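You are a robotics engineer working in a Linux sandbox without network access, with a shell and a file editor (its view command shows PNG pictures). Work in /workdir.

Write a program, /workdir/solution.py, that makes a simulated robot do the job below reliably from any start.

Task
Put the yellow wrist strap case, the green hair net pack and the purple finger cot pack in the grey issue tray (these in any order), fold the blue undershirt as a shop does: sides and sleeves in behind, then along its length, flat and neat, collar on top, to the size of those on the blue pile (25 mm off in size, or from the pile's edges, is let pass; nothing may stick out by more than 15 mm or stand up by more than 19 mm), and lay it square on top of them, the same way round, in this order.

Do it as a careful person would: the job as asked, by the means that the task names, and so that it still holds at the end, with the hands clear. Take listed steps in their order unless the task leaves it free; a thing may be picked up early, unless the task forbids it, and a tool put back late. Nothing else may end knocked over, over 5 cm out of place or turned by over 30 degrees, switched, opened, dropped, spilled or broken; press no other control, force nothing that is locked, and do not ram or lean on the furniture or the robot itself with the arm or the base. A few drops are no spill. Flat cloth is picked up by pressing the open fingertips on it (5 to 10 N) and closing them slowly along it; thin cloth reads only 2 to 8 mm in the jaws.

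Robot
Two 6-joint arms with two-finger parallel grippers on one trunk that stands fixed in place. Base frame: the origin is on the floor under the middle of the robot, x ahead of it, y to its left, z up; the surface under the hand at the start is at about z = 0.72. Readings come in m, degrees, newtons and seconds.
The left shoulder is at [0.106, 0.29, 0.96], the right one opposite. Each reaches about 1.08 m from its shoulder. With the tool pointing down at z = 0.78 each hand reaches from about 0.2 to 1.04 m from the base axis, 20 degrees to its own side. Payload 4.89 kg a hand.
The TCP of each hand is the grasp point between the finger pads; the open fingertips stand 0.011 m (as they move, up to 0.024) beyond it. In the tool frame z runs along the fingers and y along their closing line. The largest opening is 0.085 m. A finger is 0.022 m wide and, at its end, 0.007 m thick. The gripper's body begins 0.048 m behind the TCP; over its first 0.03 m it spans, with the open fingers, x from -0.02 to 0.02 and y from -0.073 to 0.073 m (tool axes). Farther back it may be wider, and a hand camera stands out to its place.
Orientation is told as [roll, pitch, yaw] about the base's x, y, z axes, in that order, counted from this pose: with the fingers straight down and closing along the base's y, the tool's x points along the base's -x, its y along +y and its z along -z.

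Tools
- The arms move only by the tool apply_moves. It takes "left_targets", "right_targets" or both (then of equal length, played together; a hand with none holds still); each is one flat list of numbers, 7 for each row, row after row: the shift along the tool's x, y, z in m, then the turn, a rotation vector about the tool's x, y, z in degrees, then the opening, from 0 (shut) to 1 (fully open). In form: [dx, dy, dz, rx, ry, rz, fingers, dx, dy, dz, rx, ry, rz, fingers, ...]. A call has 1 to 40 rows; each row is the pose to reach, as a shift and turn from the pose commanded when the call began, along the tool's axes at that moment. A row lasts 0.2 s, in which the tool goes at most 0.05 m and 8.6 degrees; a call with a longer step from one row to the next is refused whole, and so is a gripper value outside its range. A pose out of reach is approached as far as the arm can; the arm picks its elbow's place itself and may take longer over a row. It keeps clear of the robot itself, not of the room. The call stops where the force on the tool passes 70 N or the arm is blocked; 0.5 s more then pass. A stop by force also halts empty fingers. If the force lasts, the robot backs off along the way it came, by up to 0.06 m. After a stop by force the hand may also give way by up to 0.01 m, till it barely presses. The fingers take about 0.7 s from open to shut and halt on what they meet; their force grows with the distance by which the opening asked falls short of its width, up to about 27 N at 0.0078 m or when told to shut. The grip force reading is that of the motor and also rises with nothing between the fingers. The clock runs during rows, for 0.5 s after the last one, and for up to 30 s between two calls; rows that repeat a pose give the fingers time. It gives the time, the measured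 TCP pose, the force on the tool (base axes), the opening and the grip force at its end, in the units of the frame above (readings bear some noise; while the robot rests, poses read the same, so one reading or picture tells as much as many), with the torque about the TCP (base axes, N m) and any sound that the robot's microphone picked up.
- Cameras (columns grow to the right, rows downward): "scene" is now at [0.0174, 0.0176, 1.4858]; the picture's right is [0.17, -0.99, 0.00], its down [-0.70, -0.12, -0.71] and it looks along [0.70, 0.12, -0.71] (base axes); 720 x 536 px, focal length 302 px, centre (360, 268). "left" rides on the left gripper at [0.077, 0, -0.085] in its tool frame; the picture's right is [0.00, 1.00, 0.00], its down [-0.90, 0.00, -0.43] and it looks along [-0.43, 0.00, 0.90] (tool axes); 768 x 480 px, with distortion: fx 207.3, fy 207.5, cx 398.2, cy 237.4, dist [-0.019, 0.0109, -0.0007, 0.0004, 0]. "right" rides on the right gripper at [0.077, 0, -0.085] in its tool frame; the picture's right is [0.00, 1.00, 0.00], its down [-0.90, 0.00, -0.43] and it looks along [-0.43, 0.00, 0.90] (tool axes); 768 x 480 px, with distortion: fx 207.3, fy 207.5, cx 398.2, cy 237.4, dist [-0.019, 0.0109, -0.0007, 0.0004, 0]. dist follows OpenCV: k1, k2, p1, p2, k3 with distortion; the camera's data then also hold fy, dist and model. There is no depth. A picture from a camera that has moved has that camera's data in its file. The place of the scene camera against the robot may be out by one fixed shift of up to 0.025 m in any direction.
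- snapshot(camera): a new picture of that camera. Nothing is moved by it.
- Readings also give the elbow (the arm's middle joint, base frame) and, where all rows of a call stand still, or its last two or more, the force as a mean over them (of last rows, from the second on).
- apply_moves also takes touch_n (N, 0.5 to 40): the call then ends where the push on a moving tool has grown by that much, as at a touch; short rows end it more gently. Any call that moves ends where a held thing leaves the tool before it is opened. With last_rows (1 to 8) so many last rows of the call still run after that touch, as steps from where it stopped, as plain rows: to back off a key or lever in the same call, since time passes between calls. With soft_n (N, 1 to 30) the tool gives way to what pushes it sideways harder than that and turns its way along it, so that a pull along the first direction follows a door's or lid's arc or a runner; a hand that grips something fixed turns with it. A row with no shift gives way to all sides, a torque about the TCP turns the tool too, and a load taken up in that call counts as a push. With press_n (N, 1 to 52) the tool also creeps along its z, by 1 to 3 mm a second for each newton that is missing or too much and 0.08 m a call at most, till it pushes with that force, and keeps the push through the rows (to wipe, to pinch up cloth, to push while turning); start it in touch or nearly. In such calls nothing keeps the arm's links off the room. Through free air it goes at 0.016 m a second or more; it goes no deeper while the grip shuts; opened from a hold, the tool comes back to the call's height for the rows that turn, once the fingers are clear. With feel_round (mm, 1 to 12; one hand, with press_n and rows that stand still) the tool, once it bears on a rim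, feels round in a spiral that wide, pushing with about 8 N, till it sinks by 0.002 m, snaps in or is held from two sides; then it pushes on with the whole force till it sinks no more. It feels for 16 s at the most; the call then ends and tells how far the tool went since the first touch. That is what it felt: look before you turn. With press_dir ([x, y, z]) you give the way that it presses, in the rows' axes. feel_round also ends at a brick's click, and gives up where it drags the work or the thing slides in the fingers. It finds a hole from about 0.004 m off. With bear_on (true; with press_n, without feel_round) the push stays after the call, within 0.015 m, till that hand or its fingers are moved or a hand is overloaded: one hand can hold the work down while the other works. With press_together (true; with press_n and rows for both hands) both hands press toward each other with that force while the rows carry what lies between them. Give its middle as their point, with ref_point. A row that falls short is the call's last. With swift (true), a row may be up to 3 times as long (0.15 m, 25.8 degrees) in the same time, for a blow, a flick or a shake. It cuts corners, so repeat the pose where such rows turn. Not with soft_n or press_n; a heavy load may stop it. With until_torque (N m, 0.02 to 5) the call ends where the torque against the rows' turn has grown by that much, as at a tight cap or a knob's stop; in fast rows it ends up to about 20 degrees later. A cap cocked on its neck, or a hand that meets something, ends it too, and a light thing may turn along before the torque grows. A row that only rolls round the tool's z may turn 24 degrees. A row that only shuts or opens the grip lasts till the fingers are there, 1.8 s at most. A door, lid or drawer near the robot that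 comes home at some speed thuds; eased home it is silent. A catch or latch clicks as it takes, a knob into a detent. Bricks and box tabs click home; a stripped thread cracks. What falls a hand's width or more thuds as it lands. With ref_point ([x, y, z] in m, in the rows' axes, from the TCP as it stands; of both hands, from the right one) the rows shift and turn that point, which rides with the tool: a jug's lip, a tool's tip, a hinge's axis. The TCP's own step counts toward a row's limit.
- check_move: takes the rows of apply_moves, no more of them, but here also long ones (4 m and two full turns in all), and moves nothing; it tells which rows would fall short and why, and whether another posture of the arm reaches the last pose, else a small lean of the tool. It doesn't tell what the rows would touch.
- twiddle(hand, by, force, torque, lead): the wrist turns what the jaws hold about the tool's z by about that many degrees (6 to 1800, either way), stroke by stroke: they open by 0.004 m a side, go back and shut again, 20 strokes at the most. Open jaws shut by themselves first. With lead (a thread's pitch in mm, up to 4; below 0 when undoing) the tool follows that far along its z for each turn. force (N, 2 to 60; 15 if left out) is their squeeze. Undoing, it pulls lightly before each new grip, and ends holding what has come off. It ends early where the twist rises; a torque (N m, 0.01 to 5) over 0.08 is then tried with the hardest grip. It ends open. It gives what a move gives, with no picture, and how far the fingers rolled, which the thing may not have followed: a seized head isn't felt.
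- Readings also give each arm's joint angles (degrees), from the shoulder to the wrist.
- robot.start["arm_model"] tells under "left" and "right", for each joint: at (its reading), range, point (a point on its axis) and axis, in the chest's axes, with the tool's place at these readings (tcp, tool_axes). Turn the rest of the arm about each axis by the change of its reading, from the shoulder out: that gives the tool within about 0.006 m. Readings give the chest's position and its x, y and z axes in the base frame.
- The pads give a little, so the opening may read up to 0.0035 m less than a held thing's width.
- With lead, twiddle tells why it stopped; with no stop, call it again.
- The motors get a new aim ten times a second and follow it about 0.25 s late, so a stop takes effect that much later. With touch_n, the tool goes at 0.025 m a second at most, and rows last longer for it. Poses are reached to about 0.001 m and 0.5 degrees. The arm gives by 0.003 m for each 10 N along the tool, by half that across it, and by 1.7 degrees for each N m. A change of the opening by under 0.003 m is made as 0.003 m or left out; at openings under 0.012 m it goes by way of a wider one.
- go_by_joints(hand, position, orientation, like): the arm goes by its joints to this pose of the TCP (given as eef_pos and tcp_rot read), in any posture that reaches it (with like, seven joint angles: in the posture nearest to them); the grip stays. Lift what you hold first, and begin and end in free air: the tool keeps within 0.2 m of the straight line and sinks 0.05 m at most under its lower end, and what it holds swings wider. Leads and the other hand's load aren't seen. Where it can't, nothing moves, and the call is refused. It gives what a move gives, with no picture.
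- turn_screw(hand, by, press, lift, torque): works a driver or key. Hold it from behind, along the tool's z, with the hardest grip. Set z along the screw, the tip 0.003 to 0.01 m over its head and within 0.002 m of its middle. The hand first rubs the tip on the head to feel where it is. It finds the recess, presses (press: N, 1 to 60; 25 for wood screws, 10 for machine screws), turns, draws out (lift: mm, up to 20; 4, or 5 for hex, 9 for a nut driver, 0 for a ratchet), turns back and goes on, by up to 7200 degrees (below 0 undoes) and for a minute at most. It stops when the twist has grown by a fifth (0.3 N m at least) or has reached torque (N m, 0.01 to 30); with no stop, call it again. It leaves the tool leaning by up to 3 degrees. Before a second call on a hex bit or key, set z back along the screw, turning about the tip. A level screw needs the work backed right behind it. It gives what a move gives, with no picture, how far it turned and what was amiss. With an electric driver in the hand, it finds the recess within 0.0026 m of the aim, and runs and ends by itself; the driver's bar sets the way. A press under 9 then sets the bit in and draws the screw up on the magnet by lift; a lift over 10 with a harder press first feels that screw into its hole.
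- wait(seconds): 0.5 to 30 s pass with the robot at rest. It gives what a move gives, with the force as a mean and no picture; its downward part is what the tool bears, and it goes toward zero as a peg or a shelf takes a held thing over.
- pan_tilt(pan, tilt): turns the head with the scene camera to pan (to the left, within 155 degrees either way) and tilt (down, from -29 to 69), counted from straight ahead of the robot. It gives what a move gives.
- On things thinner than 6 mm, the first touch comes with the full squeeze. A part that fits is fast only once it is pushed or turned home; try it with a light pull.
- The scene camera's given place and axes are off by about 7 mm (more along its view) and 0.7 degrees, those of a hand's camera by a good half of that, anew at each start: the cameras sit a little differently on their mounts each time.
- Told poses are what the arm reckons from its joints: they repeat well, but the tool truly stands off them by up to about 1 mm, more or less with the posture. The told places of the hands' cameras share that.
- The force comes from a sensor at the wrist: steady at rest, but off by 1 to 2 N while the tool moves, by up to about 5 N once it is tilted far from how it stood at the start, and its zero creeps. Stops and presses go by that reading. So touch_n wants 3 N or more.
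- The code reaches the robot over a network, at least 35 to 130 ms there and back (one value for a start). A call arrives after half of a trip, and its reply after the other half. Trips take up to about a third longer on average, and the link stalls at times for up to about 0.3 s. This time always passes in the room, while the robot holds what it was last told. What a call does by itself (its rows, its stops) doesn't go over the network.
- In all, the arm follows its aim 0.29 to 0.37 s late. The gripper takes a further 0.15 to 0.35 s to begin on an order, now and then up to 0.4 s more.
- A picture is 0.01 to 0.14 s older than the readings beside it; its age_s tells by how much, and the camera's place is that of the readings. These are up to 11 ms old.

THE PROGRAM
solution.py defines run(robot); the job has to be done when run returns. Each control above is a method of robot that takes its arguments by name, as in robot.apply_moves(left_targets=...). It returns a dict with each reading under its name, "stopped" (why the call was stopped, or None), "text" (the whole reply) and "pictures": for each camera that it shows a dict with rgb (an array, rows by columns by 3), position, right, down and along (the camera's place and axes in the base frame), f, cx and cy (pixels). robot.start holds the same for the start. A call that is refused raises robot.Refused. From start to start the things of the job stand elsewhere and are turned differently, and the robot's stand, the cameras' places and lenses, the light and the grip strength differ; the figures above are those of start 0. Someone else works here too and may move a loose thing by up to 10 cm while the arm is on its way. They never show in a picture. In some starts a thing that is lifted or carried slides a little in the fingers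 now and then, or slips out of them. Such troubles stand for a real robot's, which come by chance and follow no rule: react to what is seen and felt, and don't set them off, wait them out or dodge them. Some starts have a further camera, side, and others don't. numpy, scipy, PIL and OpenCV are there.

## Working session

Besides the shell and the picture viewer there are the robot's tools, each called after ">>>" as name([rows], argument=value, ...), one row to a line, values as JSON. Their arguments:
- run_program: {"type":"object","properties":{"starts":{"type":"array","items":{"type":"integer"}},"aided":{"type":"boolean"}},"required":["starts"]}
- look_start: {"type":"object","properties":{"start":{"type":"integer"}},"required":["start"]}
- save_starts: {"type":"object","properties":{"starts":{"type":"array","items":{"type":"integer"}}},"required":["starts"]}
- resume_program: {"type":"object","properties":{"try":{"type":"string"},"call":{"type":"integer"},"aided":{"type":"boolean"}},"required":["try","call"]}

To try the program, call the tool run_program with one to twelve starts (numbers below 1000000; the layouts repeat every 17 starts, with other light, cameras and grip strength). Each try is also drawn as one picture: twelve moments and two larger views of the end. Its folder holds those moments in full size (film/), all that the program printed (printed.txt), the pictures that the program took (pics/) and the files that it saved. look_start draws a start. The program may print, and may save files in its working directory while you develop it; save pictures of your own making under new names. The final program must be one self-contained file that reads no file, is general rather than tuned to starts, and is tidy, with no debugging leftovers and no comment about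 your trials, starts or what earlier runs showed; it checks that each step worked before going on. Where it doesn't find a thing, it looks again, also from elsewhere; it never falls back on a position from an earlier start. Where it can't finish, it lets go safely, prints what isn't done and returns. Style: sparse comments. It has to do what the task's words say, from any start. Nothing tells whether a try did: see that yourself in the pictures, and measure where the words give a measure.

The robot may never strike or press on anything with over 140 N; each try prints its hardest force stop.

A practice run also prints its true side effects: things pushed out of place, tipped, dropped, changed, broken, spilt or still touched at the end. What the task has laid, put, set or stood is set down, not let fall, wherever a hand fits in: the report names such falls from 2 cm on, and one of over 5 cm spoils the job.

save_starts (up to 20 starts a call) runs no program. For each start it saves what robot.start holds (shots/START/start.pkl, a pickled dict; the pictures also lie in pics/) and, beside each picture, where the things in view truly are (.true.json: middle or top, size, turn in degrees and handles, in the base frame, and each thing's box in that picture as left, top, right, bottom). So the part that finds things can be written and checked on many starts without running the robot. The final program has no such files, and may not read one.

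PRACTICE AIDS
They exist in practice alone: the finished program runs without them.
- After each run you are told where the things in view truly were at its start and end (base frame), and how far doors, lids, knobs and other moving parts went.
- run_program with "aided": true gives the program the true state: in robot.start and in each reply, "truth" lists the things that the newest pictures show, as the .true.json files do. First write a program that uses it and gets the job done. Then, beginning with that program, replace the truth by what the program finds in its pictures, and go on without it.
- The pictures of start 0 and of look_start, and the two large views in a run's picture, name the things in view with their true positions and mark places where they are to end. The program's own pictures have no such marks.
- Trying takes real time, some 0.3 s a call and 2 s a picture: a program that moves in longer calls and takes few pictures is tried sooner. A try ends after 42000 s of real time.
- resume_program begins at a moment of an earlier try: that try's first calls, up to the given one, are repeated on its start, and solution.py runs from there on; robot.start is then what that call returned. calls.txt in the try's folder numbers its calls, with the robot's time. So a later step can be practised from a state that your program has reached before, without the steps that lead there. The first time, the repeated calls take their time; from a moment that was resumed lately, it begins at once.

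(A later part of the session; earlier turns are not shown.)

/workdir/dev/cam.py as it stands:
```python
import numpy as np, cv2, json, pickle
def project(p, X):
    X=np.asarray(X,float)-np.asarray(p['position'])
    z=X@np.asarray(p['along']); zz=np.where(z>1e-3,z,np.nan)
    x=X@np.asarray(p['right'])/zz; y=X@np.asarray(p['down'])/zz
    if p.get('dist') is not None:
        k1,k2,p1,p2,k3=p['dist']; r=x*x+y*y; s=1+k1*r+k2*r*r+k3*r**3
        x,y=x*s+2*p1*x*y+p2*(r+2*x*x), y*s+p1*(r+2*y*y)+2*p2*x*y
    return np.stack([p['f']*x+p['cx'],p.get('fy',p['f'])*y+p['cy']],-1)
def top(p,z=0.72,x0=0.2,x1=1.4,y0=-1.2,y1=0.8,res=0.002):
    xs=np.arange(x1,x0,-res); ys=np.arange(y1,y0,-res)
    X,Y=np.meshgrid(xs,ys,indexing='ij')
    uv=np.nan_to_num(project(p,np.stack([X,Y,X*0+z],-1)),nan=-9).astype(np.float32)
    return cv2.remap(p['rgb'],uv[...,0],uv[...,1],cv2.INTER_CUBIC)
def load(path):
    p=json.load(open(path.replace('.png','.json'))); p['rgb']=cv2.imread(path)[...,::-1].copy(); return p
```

>>> run_program(starts=[4,10,11], aided=true)

```text
start 4: the program ran to its end; ended at 46 s after 20 calls; force stops 0; side effects: undershirt is still touched; picture: runs/003_start4/film.png
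truly, at the start (base frame, m): yellow wrist strap case middle [0.678, 0.432, 0.733], turned -84.0 degrees; tray top [0.888, 0.401, 0.724], turned -123.0 degrees; green hair net pack middle [0.568, 0.374, 0.735], turned -91.0 degrees; purple finger cot pack middle [0.488, 0.367, 0.735], turned 80.0 degrees; blue undershirt middle [0.69, -0.026, 0.759], its own corners (two of the hem, then the upper outer ends) [[0.561, 0.005, 0.722], [0.642, -0.012, 0.722], [0.684, -0.096, 0.721], [0.598, 0.086, 0.721]], the middle of its top edge [0.811, -0.023, 0.722], 14% lying open
truly, at the end (base frame, m): yellow wrist strap case middle [0.678, 0.432, 0.733], turned -84.0 degrees; tray top [0.888, 0.401, 0.724], turned -123.0 degrees; green hair net pack middle [0.568, 0.374, 0.735], turned -91.0 degrees; purple finger cot pack middle [0.488, 0.367, 0.735], turned 80.0 degrees; blue undershirt middle [0.761, -0.285, 0.902], its own corners (two of the hem, then the upper outer ends) [[0.813, -0.256, 0.814], [0.823, -0.188, 0.74], [0.723, -0.292, 1.195], [0.793, -0.214, 0.828]], the middle of its top edge [0.681, -0.189, 0.94], 9% lying open
: [[0.723, -0.34, 0.724], [0.768, -0.017, 0.729], [0.626, -0.038, 0.743], [0.573, -0.309, 0.742]], 'top_z': 0.795, 'own_corners': [[0.65, -0.088, 0.736], [0.651, -0.233, 0.721], [0.73, -0.096, 0.721], [0.668, -0.091, 0.721]], 'lies_open': 0.2, 'neck': [0.764, -0.03, 0.722]}
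#9 [363s t=18.1] 9 swift=True |l [0.6691, -0.1209, 0.7582] F[0.1, -0.7, 0.7] w0.0405 g0.1 
#10 [404s t=19.3] 1 touch_n=4 |l [0.6687, -0.121, 0.7542] F[-0.1, -0.9, 3.0] w0.0407 g0.8 STOP stopped in row 1 (left hand): the force on the tool changed by as much as was asked; the commanded pose now li
#11 [487s t=22.2] 6 |l [0.6697, -0.1217, 0.7556] F[0.0, -0.3, 3.7] w0.0071 g14.4 
#12 [666s t=28.5] 20 swift=True |l [0.6805, -0.1301, 1.5688] F[1.3, -1.1, -1.8] w0.006 g11.1 |r [0.4997, -0.4013, 1.1035] F[0.4, 0.0, -0.5] w0.0603 g0.2 
#13 [668s t=None] snap scene {'corners': [[0.722, -0.277, 1.402], [0.777, -0.263, 1.4], [0.772, -0.042, 1.223], [0.65, -0.113, 1.213]], 'top_z': 1.595, 'own_corners': [[0.702, -0.139, 1.524], [0.686, -0.15, 1.178], [0.672, -0.112, 1.166], [0.65, -0.156, 1.46]], 'lies_open': 0.08, 'neck': [0.648, -0.145, 1.411]}
hang 0.40400000000000014
#14 [744s t=32.1] 14 swift=True |l [0.6803, 0.2703, 0.8225] F[0.1, -1.1, -0.5] w0.0052 g25.6 
#15 [746s t=None] snap scene {'corners': [[0.786, -0.039, 0.743], [0.803, 0.218, 0.753], [0.63, 0.276, 0.772], [0.57, -0.017, 0.728]], 'top_z': 0.821, 'own_corners': [[0.649, 0.26, 0.778], [0.699, -0.065, 0.722], [0.634, -0.044, 0.721], [0.622, 0.183, 0.747]], 'lies_open': 0.22, 'neck': [0.619, 0.16, 0.722]}
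#16 [785s t=34.5] 8 swift=True |r [0.6365, -0.0154, 0.7605] F[-0.2, 0.0, 0.0] w0.04 g0.0 
#17 [822s t=36.2] 1 touch_n=4 |r [0.6378, -0.0155, 0.7456] F[-0.8, 0.7, 1.7] w0.04 g0.4 STOP stopped in row 1 (right hand): the force on the tool changed by as much as was asked; the commanded pose now l
#18 [1010s t=44.3] 6 |r [0.6383, -0.0148, 0.7469] F[-1.6, -0.6, 4.4] w0.0041 g25.5 
#19 [1045s t=46.3] 10 swift=True |l [0.742, 0.3247, 1.2509] F[0.5, -0.6, -0.6] w0.0 g20.9 |r [0.7389, -0.2978, 1.2433] F[-0.1, 0.7, -1.3] w0.0041 g26.0 STOP stopped in row 7 (left hand): the held thing left the tool; the commanded pose is now the measured one
#20 [1047s t=None] snap scene {'corners': [[0.7, -0.36, 0.769], [0.8, -0.364, 0.822], [0.808, -0.179, 0.74], [0.66, -0.191, 0.86]], 'top_z': 1.242, 'own_corners': [[0.812, -0.258, 0.815], [0.813, -0.191, 0.739], [0.723, -0.292, 1.195], [0.789, -0.219, 0.827]], 'lies_open': 0.08, 'neck': [0.671, -0.207, 0.938]}

start 10: the program ran to its end; ended at 42 s after 20 calls; force stops 0; side effects: undershirt is still touched; picture: runs/003_start10/film.png
truly, at the start (base frame, m): yellow wrist strap case middle [0.671, 0.344, 0.733], turned -71.0 degrees; tray top [0.902, 0.41, 0.724], turned -55.0 degrees; green hair net pack middle [0.585, 0.375, 0.735], turned -88.0 degrees; purple finger cot pack middle [0.505, 0.423, 0.735], turned -119.0 degrees; blue undershirt middle [0.734, 0.025, 0.759], its own corners (two of the hem, then the upper outer ends) [[0.602, 0.029, 0.722], [0.684, 0.029, 0.722], [0.743, -0.043, 0.721], [0.621, 0.116, 0.721]], the middle of its top edge [0.852, 0.054, 0.722], 14% lying open
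truly, at the end (base frame, m): yellow wrist strap case middle [0.671, 0.344, 0.733], turned -71.0 degrees; tray top [0.902, 0.41, 0.724], turned -55.0 degrees; green hair net pack middle [0.585, 0.375, 0.735], turned -88.0 degrees; purple finger cot pack middle [0.505, 0.423, 0.735], turned -119.0 degrees; blue undershirt middle [0.747, -0.362, 0.906], its own corners (two of the hem, then the upper outer ends) [[0.708, -0.446, 0.867], [0.677, -0.317, 1.004], [0.768, -0.449, 0.851], [0.62, -0.385, 0.725]], the middle of its top edge [0.824, -0.363, 0.729], 13% lying open
592, -0.329, 0.734], [0.73, -0.354, 0.745], [0.778, -0.028, 0.729], [0.596, -0.066, 0.73]], 'top_z': 0.793, 'own_corners': [[0.642, -0.092, 0.74], [0.692, -0.184, 0.721], [0.708, -0.128, 0.725], [0.674, -0.093, 0.721]], 'lies_open': 0.2, 'neck': [0.778, -0.043, 0.722]}
#9 [326s t=17.9] 9 swift=True |l [0.6745, -0.1225, 0.7584] F[-0.2, -0.1, 2.2] w0.0399 g0.4 
#10 [366s t=19.1] 1 touch_n=4 |l [0.6745, -0.1223, 0.7559] F[-0.2, 0.1, 3.7] w0.0399 g0.0 STOP stopped in row 1 (left hand): the force on the tool changed by as much as was asked; the commanded pose now li
#11 [450s t=22.3] 6 |l [0.6749, -0.1229, 0.7568] F[0.3, -0.3, 3.7] w0.0042 g30.1 
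#12 [613s t=28.8] 21 swift=True |l [0.6792, -0.1302, 1.5689] F[2.3, 0.4, -2.8] w0.0034 g28.1 |r [0.4963, -0.4053, 1.1021] F[0.0, 1.9, 2.2] w0.0597 g0.1 
#13 [615s t=None] snap scene {'corners': [[0.766, -0.267, 1.195], [0.841, -0.105, 1.218], [0.648, -0.093, 1.439], [0.635, -0.234, 1.404]], 'top_z': 1.594, 'own_corners': [[0.687, -0.148, 1.526], [0.729, -0.137, 1.123], [0.718, -0.085, 1.149], [0.669, -0.159, 1.452]], 'lies_open': 0.09, 'neck': [0.639, -0.169, 1.404]}
hang 0.44700000000000006
#14 [688s t=32.3] 14 swift=True |l [0.6799, 0.2703, 0.8657] F[0.6, -0.1, -0.7] w0.0034 g27.9 
#15 [690s t=None] snap scene {'corners': [[0.733, -0.116, 0.728], [0.798, -0.084, 0.728], [0.712, 0.274, 0.852], [0.586, 0.269, 0.741]], 'top_z': 0.862, 'own_corners': [[0.652, 0.259, 0.812], [0.701, -0.019, 0.722], [0.676, 0.017, 0.721], [0.631, 0.202, 0.746]], 'lies_open': 0.19, 'neck': [0.592, 0.191, 0.724]}
#16 [744s t=34.8] 9 swift=True |r [0.6976, 0.0096, 0.766] F[-0.6, 0.4, 0.9] w0.0407 g0.4 
#17 [769s t=36.3] 1 touch_n=4 |r [0.6989, 0.0093, 0.7559] F[-1.1, 0.1, 2.4] w0.0407 g0.1 STOP stopped in row 1 (right hand): the force on the tool changed by as much as was asked; the commanded pose now l
#18 [834s t=39.5] 6 |r [0.6986, 0.0088, 0.756] F[-1.1, 0.9, 2.4] w0.0015 g43.2 
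#19 [878s t=41.5] 10 swift=True |l [0.7447, 0.3276, 1.2702] F[2.7, 0.0, -1.0] w0.0 g4.9 |r [0.7405, -0.3126, 1.261] F[-0.4, 2.5, 0.7] w0.0015 g42.9 STOP stopped in row 7 (left hand): the held thing left the tool; the commanded pose is now the measured one
#20 [880s t=None] snap scene {'corners': [[0.746, -0.497, 0.822], [0.877, -0.429, 0.837], [0.71, -0.248, 0.737], [0.62, -0.388, 0.724]], 'top_z': 1.241, 'own_corners': [[0.71, -0.456, 0.872], [0.674, -0.325, 1.004], [0.769, -0.461, 0.857], [0.62, -0.388, 0.724]], 'lies_open': 0.13, 'neck': [0.824, -0.363, 0.729]}

start 11: the program ran to its end; ended at 46 s after 20 calls; force stops 0; side effects: undershirt is still touched; picture: runs/003_start11/film.png
truly, at the start (base frame, m): yellow wrist strap case middle [0.625, 0.293, 0.733], turned -65.0 degrees; tray top [0.951, 0.354, 0.724], turned -81.0 degrees; green hair net pack middle [0.63, 0.433, 0.735], turned -50.0 degrees; purple finger cot pack middle [0.541, 0.42, 0.735], turned -71.0 degrees; blue undershirt middle [0.734, 0.01, 0.759], its own corners (two of the hem, then the upper outer ends) [[0.641, 0.105, 0.722], [0.701, 0.048, 0.722], [0.693, -0.045, 0.721], [0.716, 0.155, 0.721]], the middle of its top edge [0.839, -0.051, 0.722], 14% lying open
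truly, at the end (base frame, m): yellow wrist strap case middle [0.625, 0.293, 0.733], turned -65.0 degrees; tray top [0.951, 0.354, 0.724], turned -81.0 degrees; green hair net pack middle [0.63, 0.433, 0.735], turned -50.0 degrees; purple finger cot pack middle [0.541, 0.42, 0.735], turned -71.0 degrees; blue undershirt middle [0.784, 0.082, 1.16], its own corners (two of the hem, then the upper outer ends) [[0.762, -0.153, 1.083], [0.752, -0.24, 1.13], [0.85, 0.084, 0.902], [0.75, 0.325, 1.252]], the middle of its top edge [0.773, 0.35, 1.128], 17% lying open
214s t=15.3] 14 swift=True |r [0.6789, -0.3308, 0.781] F[0.1, 4.0, 5.3] w0.0072 g27.6 
#8 [216s t=None] snap scene {'corners': [[0.716, -0.335, 0.771], [0.788, -0.015, 0.736], [0.617, 0.003, 0.726], [0.556, -0.277, 0.758]], 'top_z': 0.816, 'own_corners': [[0.656, -0.072, 0.722], [0.641, -0.195, 0.722], [0.686, -0.098, 0.721], [0.687, -0.003, 0.731]], 'lies_open': 0.2, 'neck': [0.764, -0.09, 0.722]}
#9 [280s t=17.6] 8 swift=True |l [0.6857, -0.0328, 0.7574] F[0.1, 0.2, 0.8] w0.0403 g0.2 
#10 [324s t=19.1] 1 touch_n=4 |l [0.6868, -0.0327, 0.7472] F[0.3, 0.1, 3.4] w0.0403 g0.5 STOP stopped in row 1 (left hand): the force on the tool changed by as much as was asked; the commanded pose now li
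#11 [441s t=23.0] 6 |l [0.6867, -0.0329, 0.7489] F[0.7, 0.0, 4.7] w0.0051 g42.8 
#12 [580s t=28.5] 20 swift=True |l [0.6797, -0.1305, 1.5691] F[-5.7, -2.5, -5.2] w0.0045 g42.5 |r [0.498, -0.4032, 1.0976] F[1.4, 1.0, 0.8] w0.06 g0.0 
#13 [581s t=None] snap scene {'corners': [[0.794, -0.241, 0.999], [0.798, -0.077, 1.131], [0.676, -0.074, 1.221], [0.63, -0.227, 1.067]], 'top_z': 1.59, 'own_corners': [[0.654, -0.109, 1.091], [0.787, -0.156, 0.935], [0.707, -0.059, 1.112], [0.694, -0.148, 1.531]], 'lies_open': 0.08, 'neck': [0.686, -0.165, 1.421]}
hang 0.635
#14 [639s t=31.6] 12 swift=True |l [0.679, 0.2701, 1.0546] F[-0.3, -1.4, -2.4] w0.004 g42.6 
#15 [641s t=None] snap scene {'corners': [[0.705, -0.112, 0.727], [0.848, -0.139, 0.737], [0.714, 0.288, 0.956], [0.625, 0.283, 1.009]], 'top_z': 1.055, 'own_corners': [[0.671, -0.004, 0.725], [0.796, -0.14, 0.722], [0.674, 0.113, 0.721], [0.667, 0.265, 1.008]], 'lies_open': 0.23, 'neck': [0.667, 0.241, 0.883]}
#16 [691s t=33.9] 8 swift=True |r [0.7858, -0.1123, 0.7572] F[0.2, 0.5, 0.8] w0.0397 g0.1 
#17 [716s t=35.1] 1 touch_n=4 |r [0.787, -0.1119, 0.751] F[0.4, 0.1, 2.0] w0.04 g0.2 STOP stopped in row 1 (right hand): the force on the tool changed by as much as was asked; the commanded pose now l
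#18 [889s t=43.5] 6 |r [0.7868, -0.1116, 0.7518] F[1.4, 0.5, 4.4] w0.0019 g43.0 
#19 [943s t=46.0] 9 swift=True |l [0.75, 0.3284, 1.3003] F[-0.8, -9.4, -3.1] w0.0045 g42.5 |r [0.7477, -0.3317, 1.2993] F[2.8, 10.0, 1.1] w0.0019 g42.8 
#20 [945s t=None] snap scene {'corners': [[0.76, -0.331, 1.277], [0.777, -0.341, 1.297], [0.774, 0.349, 1.2], [0.717, 0.354, 1.238]], 'top_z': 1.311, 'own_corners': [[0.762, -0.153, 1.083], [0.751, -0.238, 1.132], [0.852, 0.085, 0.902], [0.75, 0.325, 1.252]], 'lies_open': 0.17, 'neck': [0.773, 0.349, 1.128]}
```

```bash
cd /workdir; head -1 runs/*/printed.txt | cut -c1-100
```

```text
==> runs/002_start0/printed.txt <==
[{'name': 'yellow wrist strap case', 'centre': [0.855, 0.353, 0.733], 'size': [0.08, 0.048, 0.026], 

==> runs/003_start10/printed.txt <==
wall 08:19:37

==> runs/003_start11/printed.txt <==
wall 08:19:37

==> runs/003_start4/printed.txt <==
wall 08:19:38
```

```bash
cd /workdir; cut -c1-200 runs/003_start11/printed.txt
```

```text
wall 08:19:37
#1 [1s t=1.2] pan_tilt pan=0 tilt=35 
#2 [11s t=2.9] 5 swift=True |l [0.4997, 0.4004, 0.9999] F[0.0, 0.0, -0.2] w0.0851 g0.2 |r [0.7347, 0.0107, 0.7716] F[0.1, -0.9, 5.2] w0.0605 g1.0 
#3 [37s t=4.2] 1 touch_n=4 |r [0.7355, 0.0109, 0.7665] F[0.8, -1.0, 4.4] w0.0605 g0.8 STOP stopped in row 1 (right hand): the force on the tool changed by as much as was asked; the commanded pose now 
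#4 [115s t=8.7] 6 |r [0.7349, 0.0102, 0.7655] F[0.6, -0.7, 3.9] w0.008 g31.0 
#5 [152s t=11.8] 12 swift=True |r [0.678, 0.0693, 1.5674] F[4.2, 5.9, 1.3] w0.0077 g29.5 
#6 [153s t=None] snap scene {'corners': [[0.759, 0.0, 1.321], [0.821, 0.081, 1.231], [0.678, 0.168, 1.533], [0.625, 0.045, 1.363]], 'top_z': 1.596, 'own_corners': [[0.736, 0.098, 1.283], [0.746, 0.066
hang 0.3620000000000001
#7 [214s t=15.3] 14 swift=True |r [0.6789, -0.3308, 0.781] F[0.1, 4.0, 5.3] w0.0072 g27.6 
#8 [216s t=None] snap scene {'corners': [[0.716, -0.335, 0.771], [0.788, -0.015, 0.736], [0.617, 0.003, 0.726], [0.556, -0.277, 0.758]], 'top_z': 0.816, 'own_corners': [[0.656, -0.072, 0.722], [0.641,
#9 [280s t=17.6] 8 swift=True |l [0.6857, -0.0328, 0.7574] F[0.1, 0.2, 0.8] w0.0403 g0.2 
#10 [324s t=19.1] 1 touch_n=4 |l [0.6868, -0.0327, 0.7472] F[0.3, 0.1, 3.4] w0.0403 g0.5 STOP stopped in row 1 (left hand): the force on the tool changed by as much as was asked; the commanded pose no
#11 [441s t=23.0] 6 |l [0.6867, -0.0329, 0.7489] F[0.7, 0.0, 4.7] w0.0051 g42.8 
#12 [580s t=28.5] 20 swift=True |l [0.6797, -0.1305, 1.5691] F[-5.7, -2.5, -5.2] w0.0045 g42.5 |r [0.498, -0.4032, 1.0976] F[1.4, 1.0, 0.8] w0.06 g0.0 
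#13 [581s t=None] snap scene {'corners': [[0.794, -0.241, 0.999], [0.798, -0.077, 1.131], [0.676, -0.074, 1.221], [0.63, -0.227, 1.067]], 'top_z': 1.59, 'own_corners': [[0.654, -0.109, 1.091], [0.787,
hang 0.635
#14 [639s t=31.6] 12 swift=True |l [0.679, 0.2701, 1.0546] F[-0.3, -1.4, -2.4] w0.004 g42.6 
#15 [641s t=None] snap scene {'corners': [[0.705, -0.112, 0.727], [0.848, -0.139, 0.737], [0.714, 0.288, 0.956], [0.625, 0.283, 1.009]], 'top_z': 1.055, 'own_corners': [[0.671, -0.004, 0.725], [0.796,
#16 [691s t=33.9] 8 swift=True |r [0.7858, -0.1123, 0.7572] F[0.2, 0.5, 0.8] w0.0397 g0.1 
#17 [716s t=35.1] 1 touch_n=4 |r [0.787, -0.1119, 0.751] F[0.4, 0.1, 2.0] w0.04 g0.2 STOP stopped in row 1 (right hand): the force on the tool changed by as much as was asked; the commanded pose now l
#18 [889s t=43.5] 6 |r [0.7868, -0.1116, 0.7518] F[1.4, 0.5, 4.4] w0.0019 g43.0 
#19 [943s t=46.0] 9 swift=True |l [0.75, 0.3284, 1.3003] F[-0.8, -9.4, -3.1] w0.0045 g42.5 |r [0.7477, -0.3317, 1.2993] F[2.8, 10.0, 1.1] w0.0019 g42.8 
#20 [945s t=None] snap scene {'corners': [[0.76, -0.331, 1.277], [0.777, -0.341, 1.297], [0.774, 0.349, 1.2], [0.717, 0.354, 1.238]], 'top_z': 1.311, 'own_corners': [[0.762, -0.153, 1.083], [0.751, -0
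```

View /workdir/runs/003_start11/film.png

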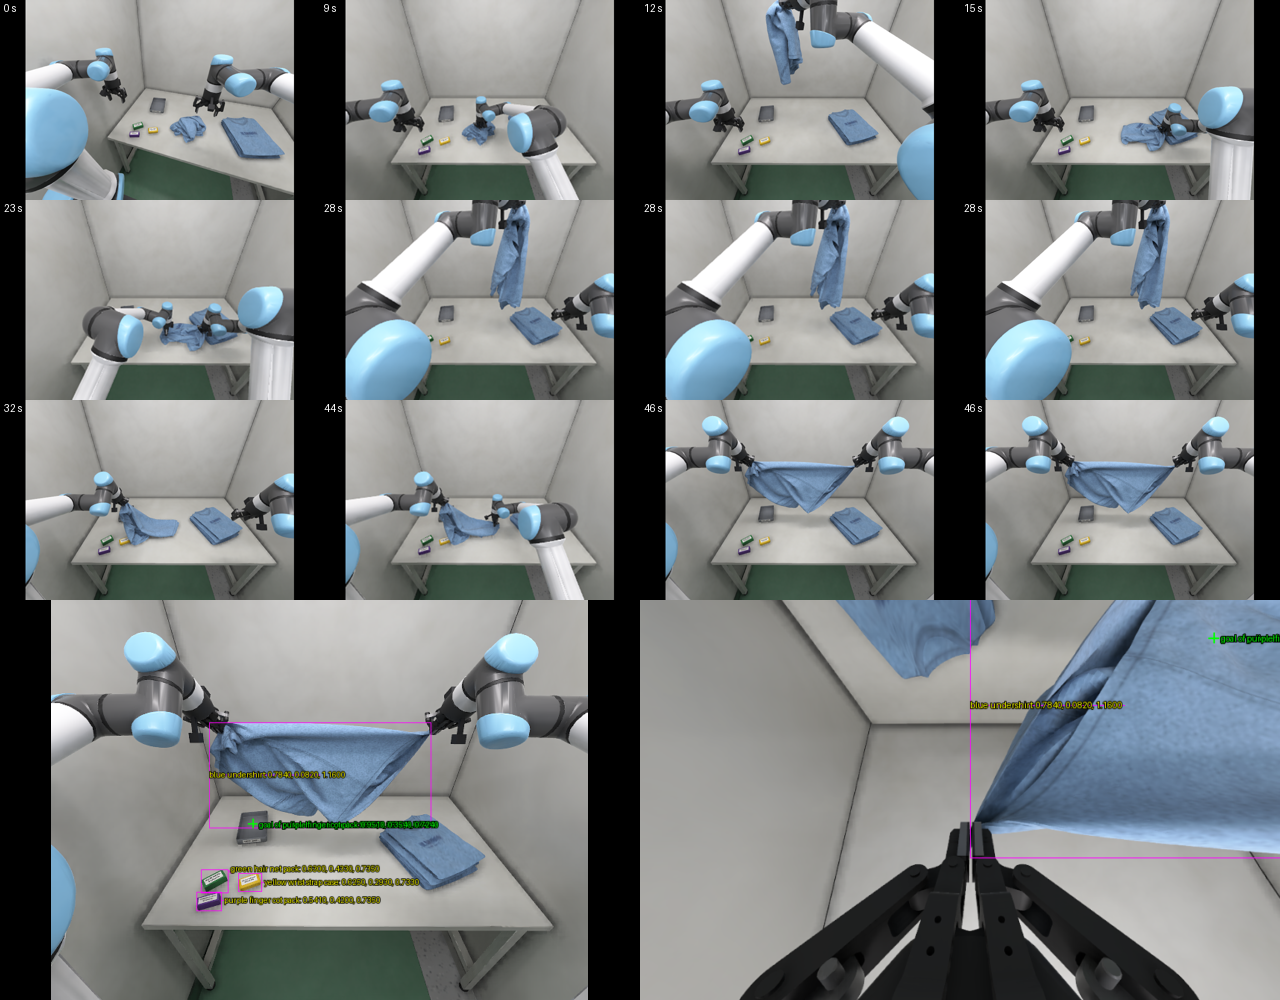

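View /workdir/v/a.png

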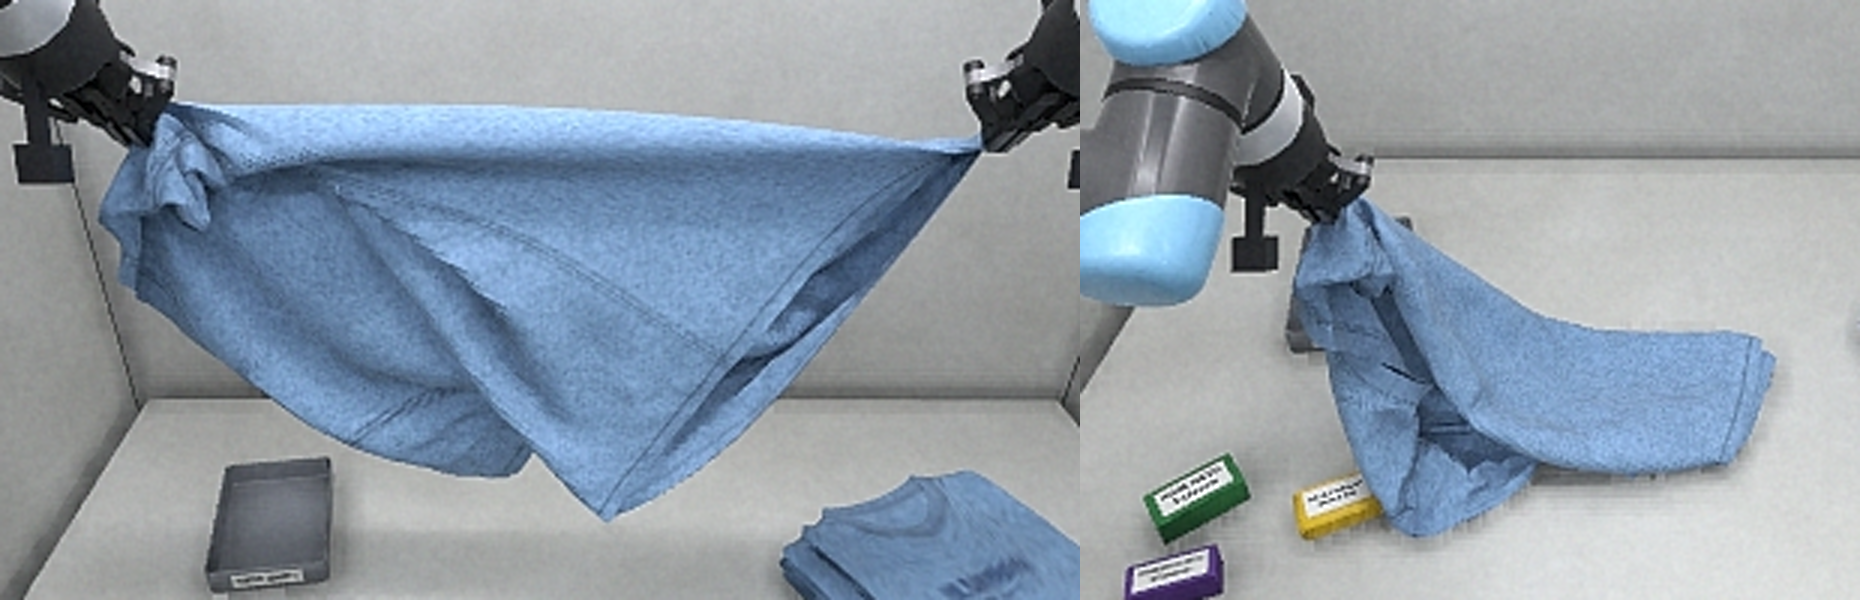

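>>> run_program(starts=[4,10], aided=true)

```text
start 4: the program ran to its end; ended at 89 s after 29 calls; force stops 0; side effects: none; picture: runs/004_start4/film.png
truly, at the start (base frame, m): yellow wrist strap case middle [0.678, 0.432, 0.733], turned -84.0 degrees; tray top [0.888, 0.401, 0.724], turned -123.0 degrees; green hair net pack middle [0.568, 0.374, 0.735], turned -91.0 degrees; purple finger cot pack middle [0.488, 0.367, 0.735], turned 80.0 degrees; blue undershirt middle [0.69, -0.026, 0.759], its own corners (two of the hem, then the upper outer ends) [[0.561, 0.005, 0.722], [0.642, -0.012, 0.722], [0.684, -0.096, 0.721], [0.598, 0.086, 0.721]], the middle of its top edge [0.811, -0.023, 0.722], 14% lying open
truly, at the end (base frame, m): yellow wrist strap case middle [0.678, 0.432, 0.733], turned -84.0 degrees; tray top [0.888, 0.401, 0.724], turned -123.0 degrees; green hair net pack middle [0.568, 0.374, 0.735], turned -91.0 degrees; purple finger cot pack middle [0.488, 0.367, 0.735], turned 80.0 degrees; blue undershirt middle [0.644, -0.07, 0.726], its own corners (two of the hem, then the upper outer ends) [[0.84, -0.302, 0.722], [0.895, 0.144, 0.722], [0.55, 0.269, 0.728], [0.545, -0.387, 0.733]], the middle of its top edge [0.66, -0.069, 0.726], 63% lying open
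25.9 
#19 [834s t=None] snap scene {'corners': [[0.845, -0.194, 0.722], [0.909, 0.143, 0.725], [0.422, 0.178, 0.737], [0.472, -0.255, 0.825]], 'top_z': 0.852, 'own_corners': [[0.683, 0.161, 0.722], [0.507, 0.181, 0.722], [0.886, 0.118, 0.721], [0.526, -0.252, 0.823]], 'lies_open': 0.52, 'neck': [0.774, -0.231, 0.723]}
#20 [859s t=53.8] 8 swift=True |l [0.8722, 0.1109, 0.7742] F[0.7, -0.6, 0.4] w0.0351 g0.1 
#21 [1042s t=71.1] 5 touch_n=5 last_rows=4 |l [0.8725, 0.1113, 0.7553] F[-0.7, -0.3, -0.1] w0.0036 g4.0 
#22 [1072s t=74.0] 7 swift=True |l [0.85, 0.2089, 1.3649] F[1.0, -0.8, -1.0] w0.0032 g4.3 |r [0.8492, -0.3077, 1.3616] F[1.3, 0.1, -0.1] w0.0041 g25.6 
#23 [1109s t=77.5] 3 touch_n=3 |l [0.8503, 0.2696, 1.3638] F[0.7, -2.9, -0.9] w0.0036 g4.3 |r [0.8495, -0.3675, 1.3622] F[1.4, 2.6, -0.5] w0.0043 g25.5 STOP stopped in row 3 (left hand): the force on the tool changed by as much as was asked; the commanded pose now li
#24 [1111s t=None] snap scene {'corners': [[0.9, -0.369, 1.356], [0.896, 0.297, 1.363], [0.887, 0.294, 1.363], [0.851, -0.368, 1.341]], 'top_z': 1.386, 'own_corners': [[0.837, -0.272, 0.858], [0.882, 0.167, 0.862], [0.903, 0.282, 1.345], [0.896, -0.361, 1.362]], 'lies_open': 0.14, 'neck': [0.902, -0.057, 1.195]}
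#25 [1171s t=82.5] 16 swift=True |l [0.5192, 0.2594, 0.7815] F[0.7, -1.1, -0.4] w0.0032 g4.3 |r [0.5208, -0.3623, 0.7794] F[-0.1, 1.6, -0.3] w0.0041 g26.0 
#26 [1173s t=None] snap scene {'corners': [[0.883, -0.31, 0.73], [0.925, 0.153, 0.731], [0.502, 0.255, 0.757], [0.495, -0.359, 0.754]], 'top_z': 0.773, 'own_corners': [[0.839, -0.299, 0.722], [0.903, 0.145, 0.722], [0.559, 0.274, 0.735], [0.552, -0.365, 0.746]], 'lies_open': 0.61, 'neck': [0.66, -0.061, 0.726]}
#27 [1227s t=89.2] 17 swift=True |l [0.4998, 0.4003, 1.1017] F[0.2, -0.5, -0.8] w0.0601 g0.1 |r [0.8501, -0.0534, 1.0495] F[-0.5, 0.5, -0.4] w0.0601 g0.1 
#28 [1228s t=None] snap scene {'corners': [[0.506, -0.385, 0.733], [0.885, -0.314, 0.729], [0.916, 0.152, 0.731], [0.501, 0.283, 0.729]], 'top_z': 0.755, 'own_corners': [[0.84, -0.302, 0.722], [0.895, 0.144, 0.722], [0.55, 0.269, 0.728], [0.545, -0.387, 0.733]], 'lies_open': 0.63, 'neck': [0.66, -0.069, 0.726]}
#29 [1229s t=None] snap right {'corners': [[0.506, -0.385, 0.733], [0.885, -0.314, 0.729], [0.916, 0.152, 0.731], [0.501, 0.283, 0.729]], 'top_z': 0.755, 'own_corners': [[0.84, -0.302, 0.722], [0.895, 0.144, 0.722], [0.55, 0.269, 0.728], [0.545, -0.387, 0.733]], 'lies_open': 0.63, 'neck': [0.66, -0.069, 0.726]}

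start 10: the program ran to its end; ended at 35 s after 15 calls; force stops 0; side effects: none; picture: runs/004_start10/film.png
truly, at the start (base frame, m): yellow wrist strap case middle [0.671, 0.344, 0.733], turned -71.0 degrees; tray top [0.902, 0.41, 0.724], turned -55.0 degrees; green hair net pack middle [0.585, 0.375, 0.735], turned -88.0 degrees; purple finger cot pack middle [0.505, 0.423, 0.735], turned -119.0 degrees; blue undershirt middle [0.734, 0.025, 0.759], its own corners (two of the hem, then the upper outer ends) [[0.602, 0.029, 0.722], [0.684, 0.029, 0.722], [0.743, -0.043, 0.721], [0.621, 0.116, 0.721]], the middle of its top edge [0.852, 0.054, 0.722], 14% lying open
truly, at the end (base frame, m): yellow wrist strap case middle [0.671, 0.344, 0.733], turned -71.0 degrees; tray top [0.902, 0.41, 0.724], turned -55.0 degrees; green hair net pack middle [0.585, 0.375, 0.735], turned -88.0 degrees; purple finger cot pack middle [0.505, 0.423, 0.735], turned -119.0 degrees; blue undershirt middle [0.582, -0.135, 0.735], its own corners (two of the hem, then the upper outer ends) [[0.807, -0.189, 0.726], [0.561, -0.234, 0.728], [0.576, -0.327, 0.729], [0.531, 0.234, 0.745]], the middle of its top edge [0.701, -0.063, 0.726], 37% lying open
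, -1.2] w0.0042 g14.2 
#5 [180s t=None] snap scene {'corners': [[0.793, -0.081, 0.723], [0.829, 0.143, 0.728], [0.602, 0.241, 0.865], [0.629, -0.07, 0.726]], 'top_z': 0.886, 'own_corners': [[0.599, 0.029, 0.722], [0.681, 0.033, 0.722], [0.744, -0.044, 0.721], [0.628, 0.23, 0.875]], 'lies_open': 0.17, 'neck': [0.821, 0.088, 0.722]}
#6 [215s t=15.9] 7 swift=True |r [0.7438, -0.0429, 0.7591] F[-0.8, -0.4, 2.8] w0.0353 g0.1 
#7 [283s t=19.6] 5 touch_n=5 last_rows=4 |r [0.7437, -0.0433, 0.7527] F[-1.7, 0.0, 4.1] w0.003 g42.9 
#8 [324s t=22.5] 7 swift=True |l [0.8489, 0.2127, 1.3574] F[3.5, -0.3, -0.9] w0.0034 g14.3 |r [0.8499, -0.309, 1.3603] F[-0.6, 3.4, 1.9] w0.0027 g42.8 
#9 [376s t=25.4] 3 touch_n=3 |l [0.8484, 0.2595, 1.3577] F[4.0, -2.2, -1.2] w0.0042 g14.0 |r [0.85, -0.3555, 1.3611] F[-0.4, 4.9, 2.3] w0.0027 g42.7 STOP stopped in row 2 (right hand): the force on the tool changed by as much as was asked; the commanded pose now l
#10 [377s t=None] snap scene {'corners': [[0.861, -0.356, 1.369], [0.899, -0.36, 1.304], [0.888, 0.262, 1.334], [0.854, 0.26, 1.345]], 'top_z': 1.404, 'own_corners': [[0.868, -0.156, 1.039], [0.868, -0.231, 1.314], [0.884, -0.323, 1.3], [0.872, 0.259, 1.355]], 'lies_open': 0.13, 'neck': [0.889, -0.05, 1.193]}
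#11 [444s t=29.3] 16 swift=True |l [0.5217, 0.245, 0.7794] F[0.8, -1.3, -0.1] w0.0034 g14.2 |r [0.5203, -0.348, 0.7797] F[0.7, 2.2, 1.2] w0.0027 g43.5 
#12 [446s t=None] snap scene {'corners': [[0.52, -0.349, 0.744], [0.729, -0.289, 0.722], [0.55, 0.246, 0.764], [0.511, 0.244, 0.754]], 'top_z': 0.814, 'own_corners': [[0.809, -0.186, 0.726], [0.561, -0.231, 0.727], [0.573, -0.324, 0.727], [0.536, 0.244, 0.759]], 'lies_open': 0.35, 'neck': [0.703, -0.059, 0.726]}
#13 [549s t=35.1] 17 swift=True |l [0.5008, 0.3988, 1.0982] F[1.8, -0.1, -0.6] w0.0604 g0.1 |r [0.85, -0.0497, 1.0502] F[-0.2, 1.5, 2.3] w0.06 g0.1 
#14 [550s t=None] snap scene {'corners': [[0.645, -0.375, 0.722], [0.554, 0.234, 0.738], [0.527, 0.25, 0.733], [0.487, -0.353, 0.737]], 'top_z': 0.789, 'own_corners': [[0.807, -0.189, 0.726], [0.561, -0.234, 0.728], [0.576, -0.327, 0.729], [0.531, 0.234, 0.745]], 'lies_open': 0.37, 'neck': [0.701, -0.063, 0.726]}
#15 [551s t=None] snap right {'corners': [[0.645, -0.375, 0.722], [0.554, 0.234, 0.738], [0.527, 0.25, 0.733], [0.487, -0.353, 0.737]], 'top_z': 0.789, 'own_corners': [[0.807, -0.189, 0.726], [0.561, -0.234, 0.728], [0.576, -0.327, 0.729], [0.531, 0.234, 0.745]], 'lies_open': 0.37, 'neck': [0.701, -0.063, 0.726]}
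```

```bash
cd /workdir; cat dev/load1.txt | head -8; for s in 4 10; do grep -o '^#[0-9]* \[[0-9]*s t=[0-9.]*\]' runs/004_start$s/printed.txt | tr '\n' ' '; echo; done
```

```text
08:39:30 215394 20.0 0.60
08:39:50 230839 20.0 1.00
08:40:10 225983 19.7 1.29
08:40:30 234812 20.0 1.49
08:40:50 231046 20.0 1.64
08:41:10 232903 20.0 1.74
08:41:30 224420 20.0 1.81
08:41:50 213963 20.0 1.87
#1 [1s t=1.3] #2 [8s t=3.2] #3 [105s t=7.6] #4 [160s t=10.3] #6 [210s t=13.3] #8 [250s t=15.4] #9 [303s t=19.1] #10 [392s t=23.6] #12 [462s t=27.2] #14 [511s t=29.6] #15 [710s t=42.9] #16 [754s t=46.0] #18 [832s t=51.4] #20 [859s t=53.8] #21 [1042s t=71.1] #22 [1072s t=74.0] #23 [1109s t=77.5] #25 [1171s t=82.5] #27 [1227s t=89.2] 
#1 [1s t=1.3] #2 [7s t=4.2] #3 [161s t=12.7] #4 [179s t=13.8] #6 [215s t=15.9] #7 [283s t=19.6] #8 [324s t=22.5] #9 [376s t=25.4] #11 [444s t=29.3] #13 [549s t=35.1] 
```

```bash
cd /workdir; grep -v snap runs/004_start4/printed.txt | cut -c1-180; grep snap runs/004_start4/printed.txt | sed "s/'corners.*top_z//" | cut -c1-220 | head -7; cat > dev/mont.py <<'E'
import cv2,numpy as np,sys,glob
def mont(fs,out,cols=4,crop=None,scale=1.0):
    ims=[]
    for f in fs:
        im=cv2.imread(f) if isinstance(f,str) else f
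        if crop: im=im[crop[1]:crop[3],crop[0]:crop[2]]
        im=cv2.resize(im,None,fx=scale,fy=scale,interpolation=cv2.INTER_CUBIC if scale>1 else cv2.INTER_AREA)
        if isinstance(f,str): cv2.putText(im,f.split('/')[-1][:-4],(4,16),0,0.55,(0,0,255),1)
        ims.append(im)
    H=max(i.shape[0] for i in ims); W=max(i.shape[1] for i in ims); rows=-(-len(ims)//cols)
    o=np.zeros((rows*H,min(cols,len(ims))*W,3),np.uint8)
    for k,i in enumerate(ims): o[k//cols*H:k//cols*H+i.shape[0],k%cols*W:k%cols*W+i.shape[1]]=i
    cv2.imwrite(out,o)
E
cd dev; python3 -c "
from mont import *
mont(sorted(glob.glob('../runs/004_start4/pics/*scene.png'))[1:9],'../v/a.png',4,(120,20,600,420))
from cam import *
f=sorted(glob.glob('../runs/004_start4/pics/*right.png'))[-1]
cv2.imwrite('../v/b.png',top(load(f),z=0.724,x0=0.4,x1=1.05,y0=-0.75,y1=0.45,res=0.001)[...,::-1])
"
```

```text
wall 08:40:07
#1 [1s t=1.3] pan_tilt pan=0 tilt=35 
#2 [8s t=3.2] 6 swift=True |l [0.4999, 0.4001, 0.9996] F[0.5, -0.5, -0.4] w0.0853 g0.1 |r [0.8113, -0.0221, 0.7578] F[0.0, -0.4, 0.4] w0.0405 g0.1 
#3 [105s t=7.6] 5 touch_n=5 last_rows=4 |r [0.8109, -0.023, 0.7528] F[0.1, -0.4, 4.0] w0.0076 g22.4 
#4 [160s t=10.3] 10 swift=True |r [0.6802, 0.1004, 1.5111] F[1.8, -0.6, -0.8] w0.0071 g21.4 
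hang 0.557
#6 [210s t=13.3] 10 swift=True |r [0.6798, -0.2003, 1.0379] F[-0.1, 0.3, -1.1] w0.0071 g20.8 
#8 [250s t=15.4] 7 swift=True |l [0.643, 0.0767, 0.7586] F[0.8, -0.2, 1.6] w0.0349 g0.1 
#9 [303s t=19.1] 5 touch_n=5 last_rows=4 |l [0.6435, 0.0773, 0.7569] F[1.2, -0.3, 4.2] w0.0064 g15.2 
#10 [392s t=23.6] 16 swift=True |l [0.6797, -0.1495, 1.515] F[1.3, -1.6, -1.1] w0.006 g14.0 |r [0.5, -0.3985, 1.1114] F[-0.6, 0.3, -0.9] w0.0603 g0.1 
hang 0.535
#12 [462s t=27.2] 10 swift=True |l [0.6798, 0.1498, 1.02] F[0.5, -1.0, -1.3] w0.006 g14.4 
#14 [511s t=29.6] 7 swift=True |r [0.8019, -0.1895, 0.7684] F[-0.7, 0.2, -0.5] w0.0351 g0.0 
#15 [710s t=42.9] 5 touch_n=5 last_rows=4 |r [0.8017, -0.1893, 0.7519] F[-0.2, 0.3, 0.9] w0.0043 g25.6 
#16 [754s t=46.0] 8 swift=True |l [0.8498, 0.1505, 1.3155] F[1.0, -0.5, -1.1] w0.006 g14.1 |r [0.8493, -0.2486, 1.3113] F[0.9, -0.4, -0.3] w0.0041 g25.8 
#18 [832s t=51.4] 17 swift=True |l [0.4996, 0.4002, 1.1153] F[0.8, -0.5, -0.2] w0.0603 g0.0 |r [0.5002, -0.2503, 0.8608] F[-0.1, 0.0, -0.8] w0.0041 g25.9 
#20 [859s t=53.8] 8 swift=True |l [0.8722, 0.1109, 0.7742] F[0.7, -0.6, 0.4] w0.0351 g0.1 
#21 [1042s t=71.1] 5 touch_n=5 last_rows=4 |l [0.8725, 0.1113, 0.7553] F[-0.7, -0.3, -0.1] w0.0036 g4.0 
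#22 [1072s t=74.0] 7 swift=True |l [0.85, 0.2089, 1.3649] F[1.0, -0.8, -1.0] w0.0032 g4.3 |r [0.8492, -0.3077, 1.3616] F[1.3, 0.1, -0.1] w0.0041 g25.6 
#23 [1109s t=77.5] 3 touch_n=3 |l [0.8503, 0.2696, 1.3638] F[0.7, -2.9, -0.9] w0.0036 g4.3 |r [0.8495, -0.3675, 1.3622] F[1.4, 2.6, -0.5] w0.0043 g25.5 STOP stopped in row 3 (left 
#25 [1171s t=82.5] 16 swift=True |l [0.5192, 0.2594, 0.7815] F[0.7, -1.1, -0.4] w0.0032 g4.3 |r [0.5208, -0.3623, 0.7794] F[-0.1, 1.6, -0.3] w0.0041 g26.0 
#27 [1227s t=89.2] 17 swift=True |l [0.4998, 0.4003, 1.1017] F[0.2, -0.5, -0.8] w0.0601 g0.1 |r [0.8501, -0.0534, 1.0495] F[-0.5, 0.5, -0.4] w0.0601 g0.1 
#5 [162s t=None] snap scene {': 1.517, 'own_corners': [[0.638, 0.092, 0.943], [0.595, 0.07, 0.945], [0.717, 0.075, 1.178], [0.702, 0.182, 1.221]], 'lies_open': 0.09, 'neck': [0.732, 0.128, 1.471]}
#7 [212s t=None] snap scene {': 1.039, 'own_corners': [[0.641, 0.097, 0.722], [0.612, 0.069, 0.721], [0.704, -0.206, 0.722], [0.724, -0.163, 0.752]], 'lies_open': 0.14, 'neck': [0.701, -0.2, 0.971]}
#11 [393s t=None] snap scene {': 1.538, 'own_corners': [[0.71, -0.172, 1.278], [0.71, -0.152, 1.38], [0.776, -0.166, 1.012], [0.805, -0.202, 0.965]], 'lies_open': 0.09, 'neck': [0.724, -0.293, 0.985]}
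#13 [465s t=None] snap scene {': 1.025, 'own_corners': [[0.643, 0.158, 0.758], [0.667, 0.146, 0.858], [0.764, -0.147, 0.721], [0.806, -0.203, 0.721]], 'lies_open': 0.23, 'neck': [0.696, -0.266, 0.726]}
#17 [756s t=None] snap scene {': 1.327, 'own_corners': [[0.91, 0.168, 1.049], [0.868, 0.164, 1.161], [0.922, 0.115, 0.792], [0.894, -0.254, 1.301]], 'lies_open': 0.13, 'neck': [0.896, -0.216, 0.943]}
#19 [834s t=None] snap scene {': 0.852, 'own_corners': [[0.683, 0.161, 0.722], [0.507, 0.181, 0.722], [0.886, 0.118, 0.721], [0.526, -0.252, 0.823]], 'lies_open': 0.52, 'neck': [0.774, -0.231, 0.723]}
#24 [1111s t=None] snap scene {': 1.386, 'own_corners': [[0.837, -0.272, 0.858], [0.882, 0.167, 0.862], [0.903, 0.282, 1.345], [0.896, -0.361, 1.362]], 'lies_open': 0.14, 'neck': [0.902, -0.057, 1.195]}
```

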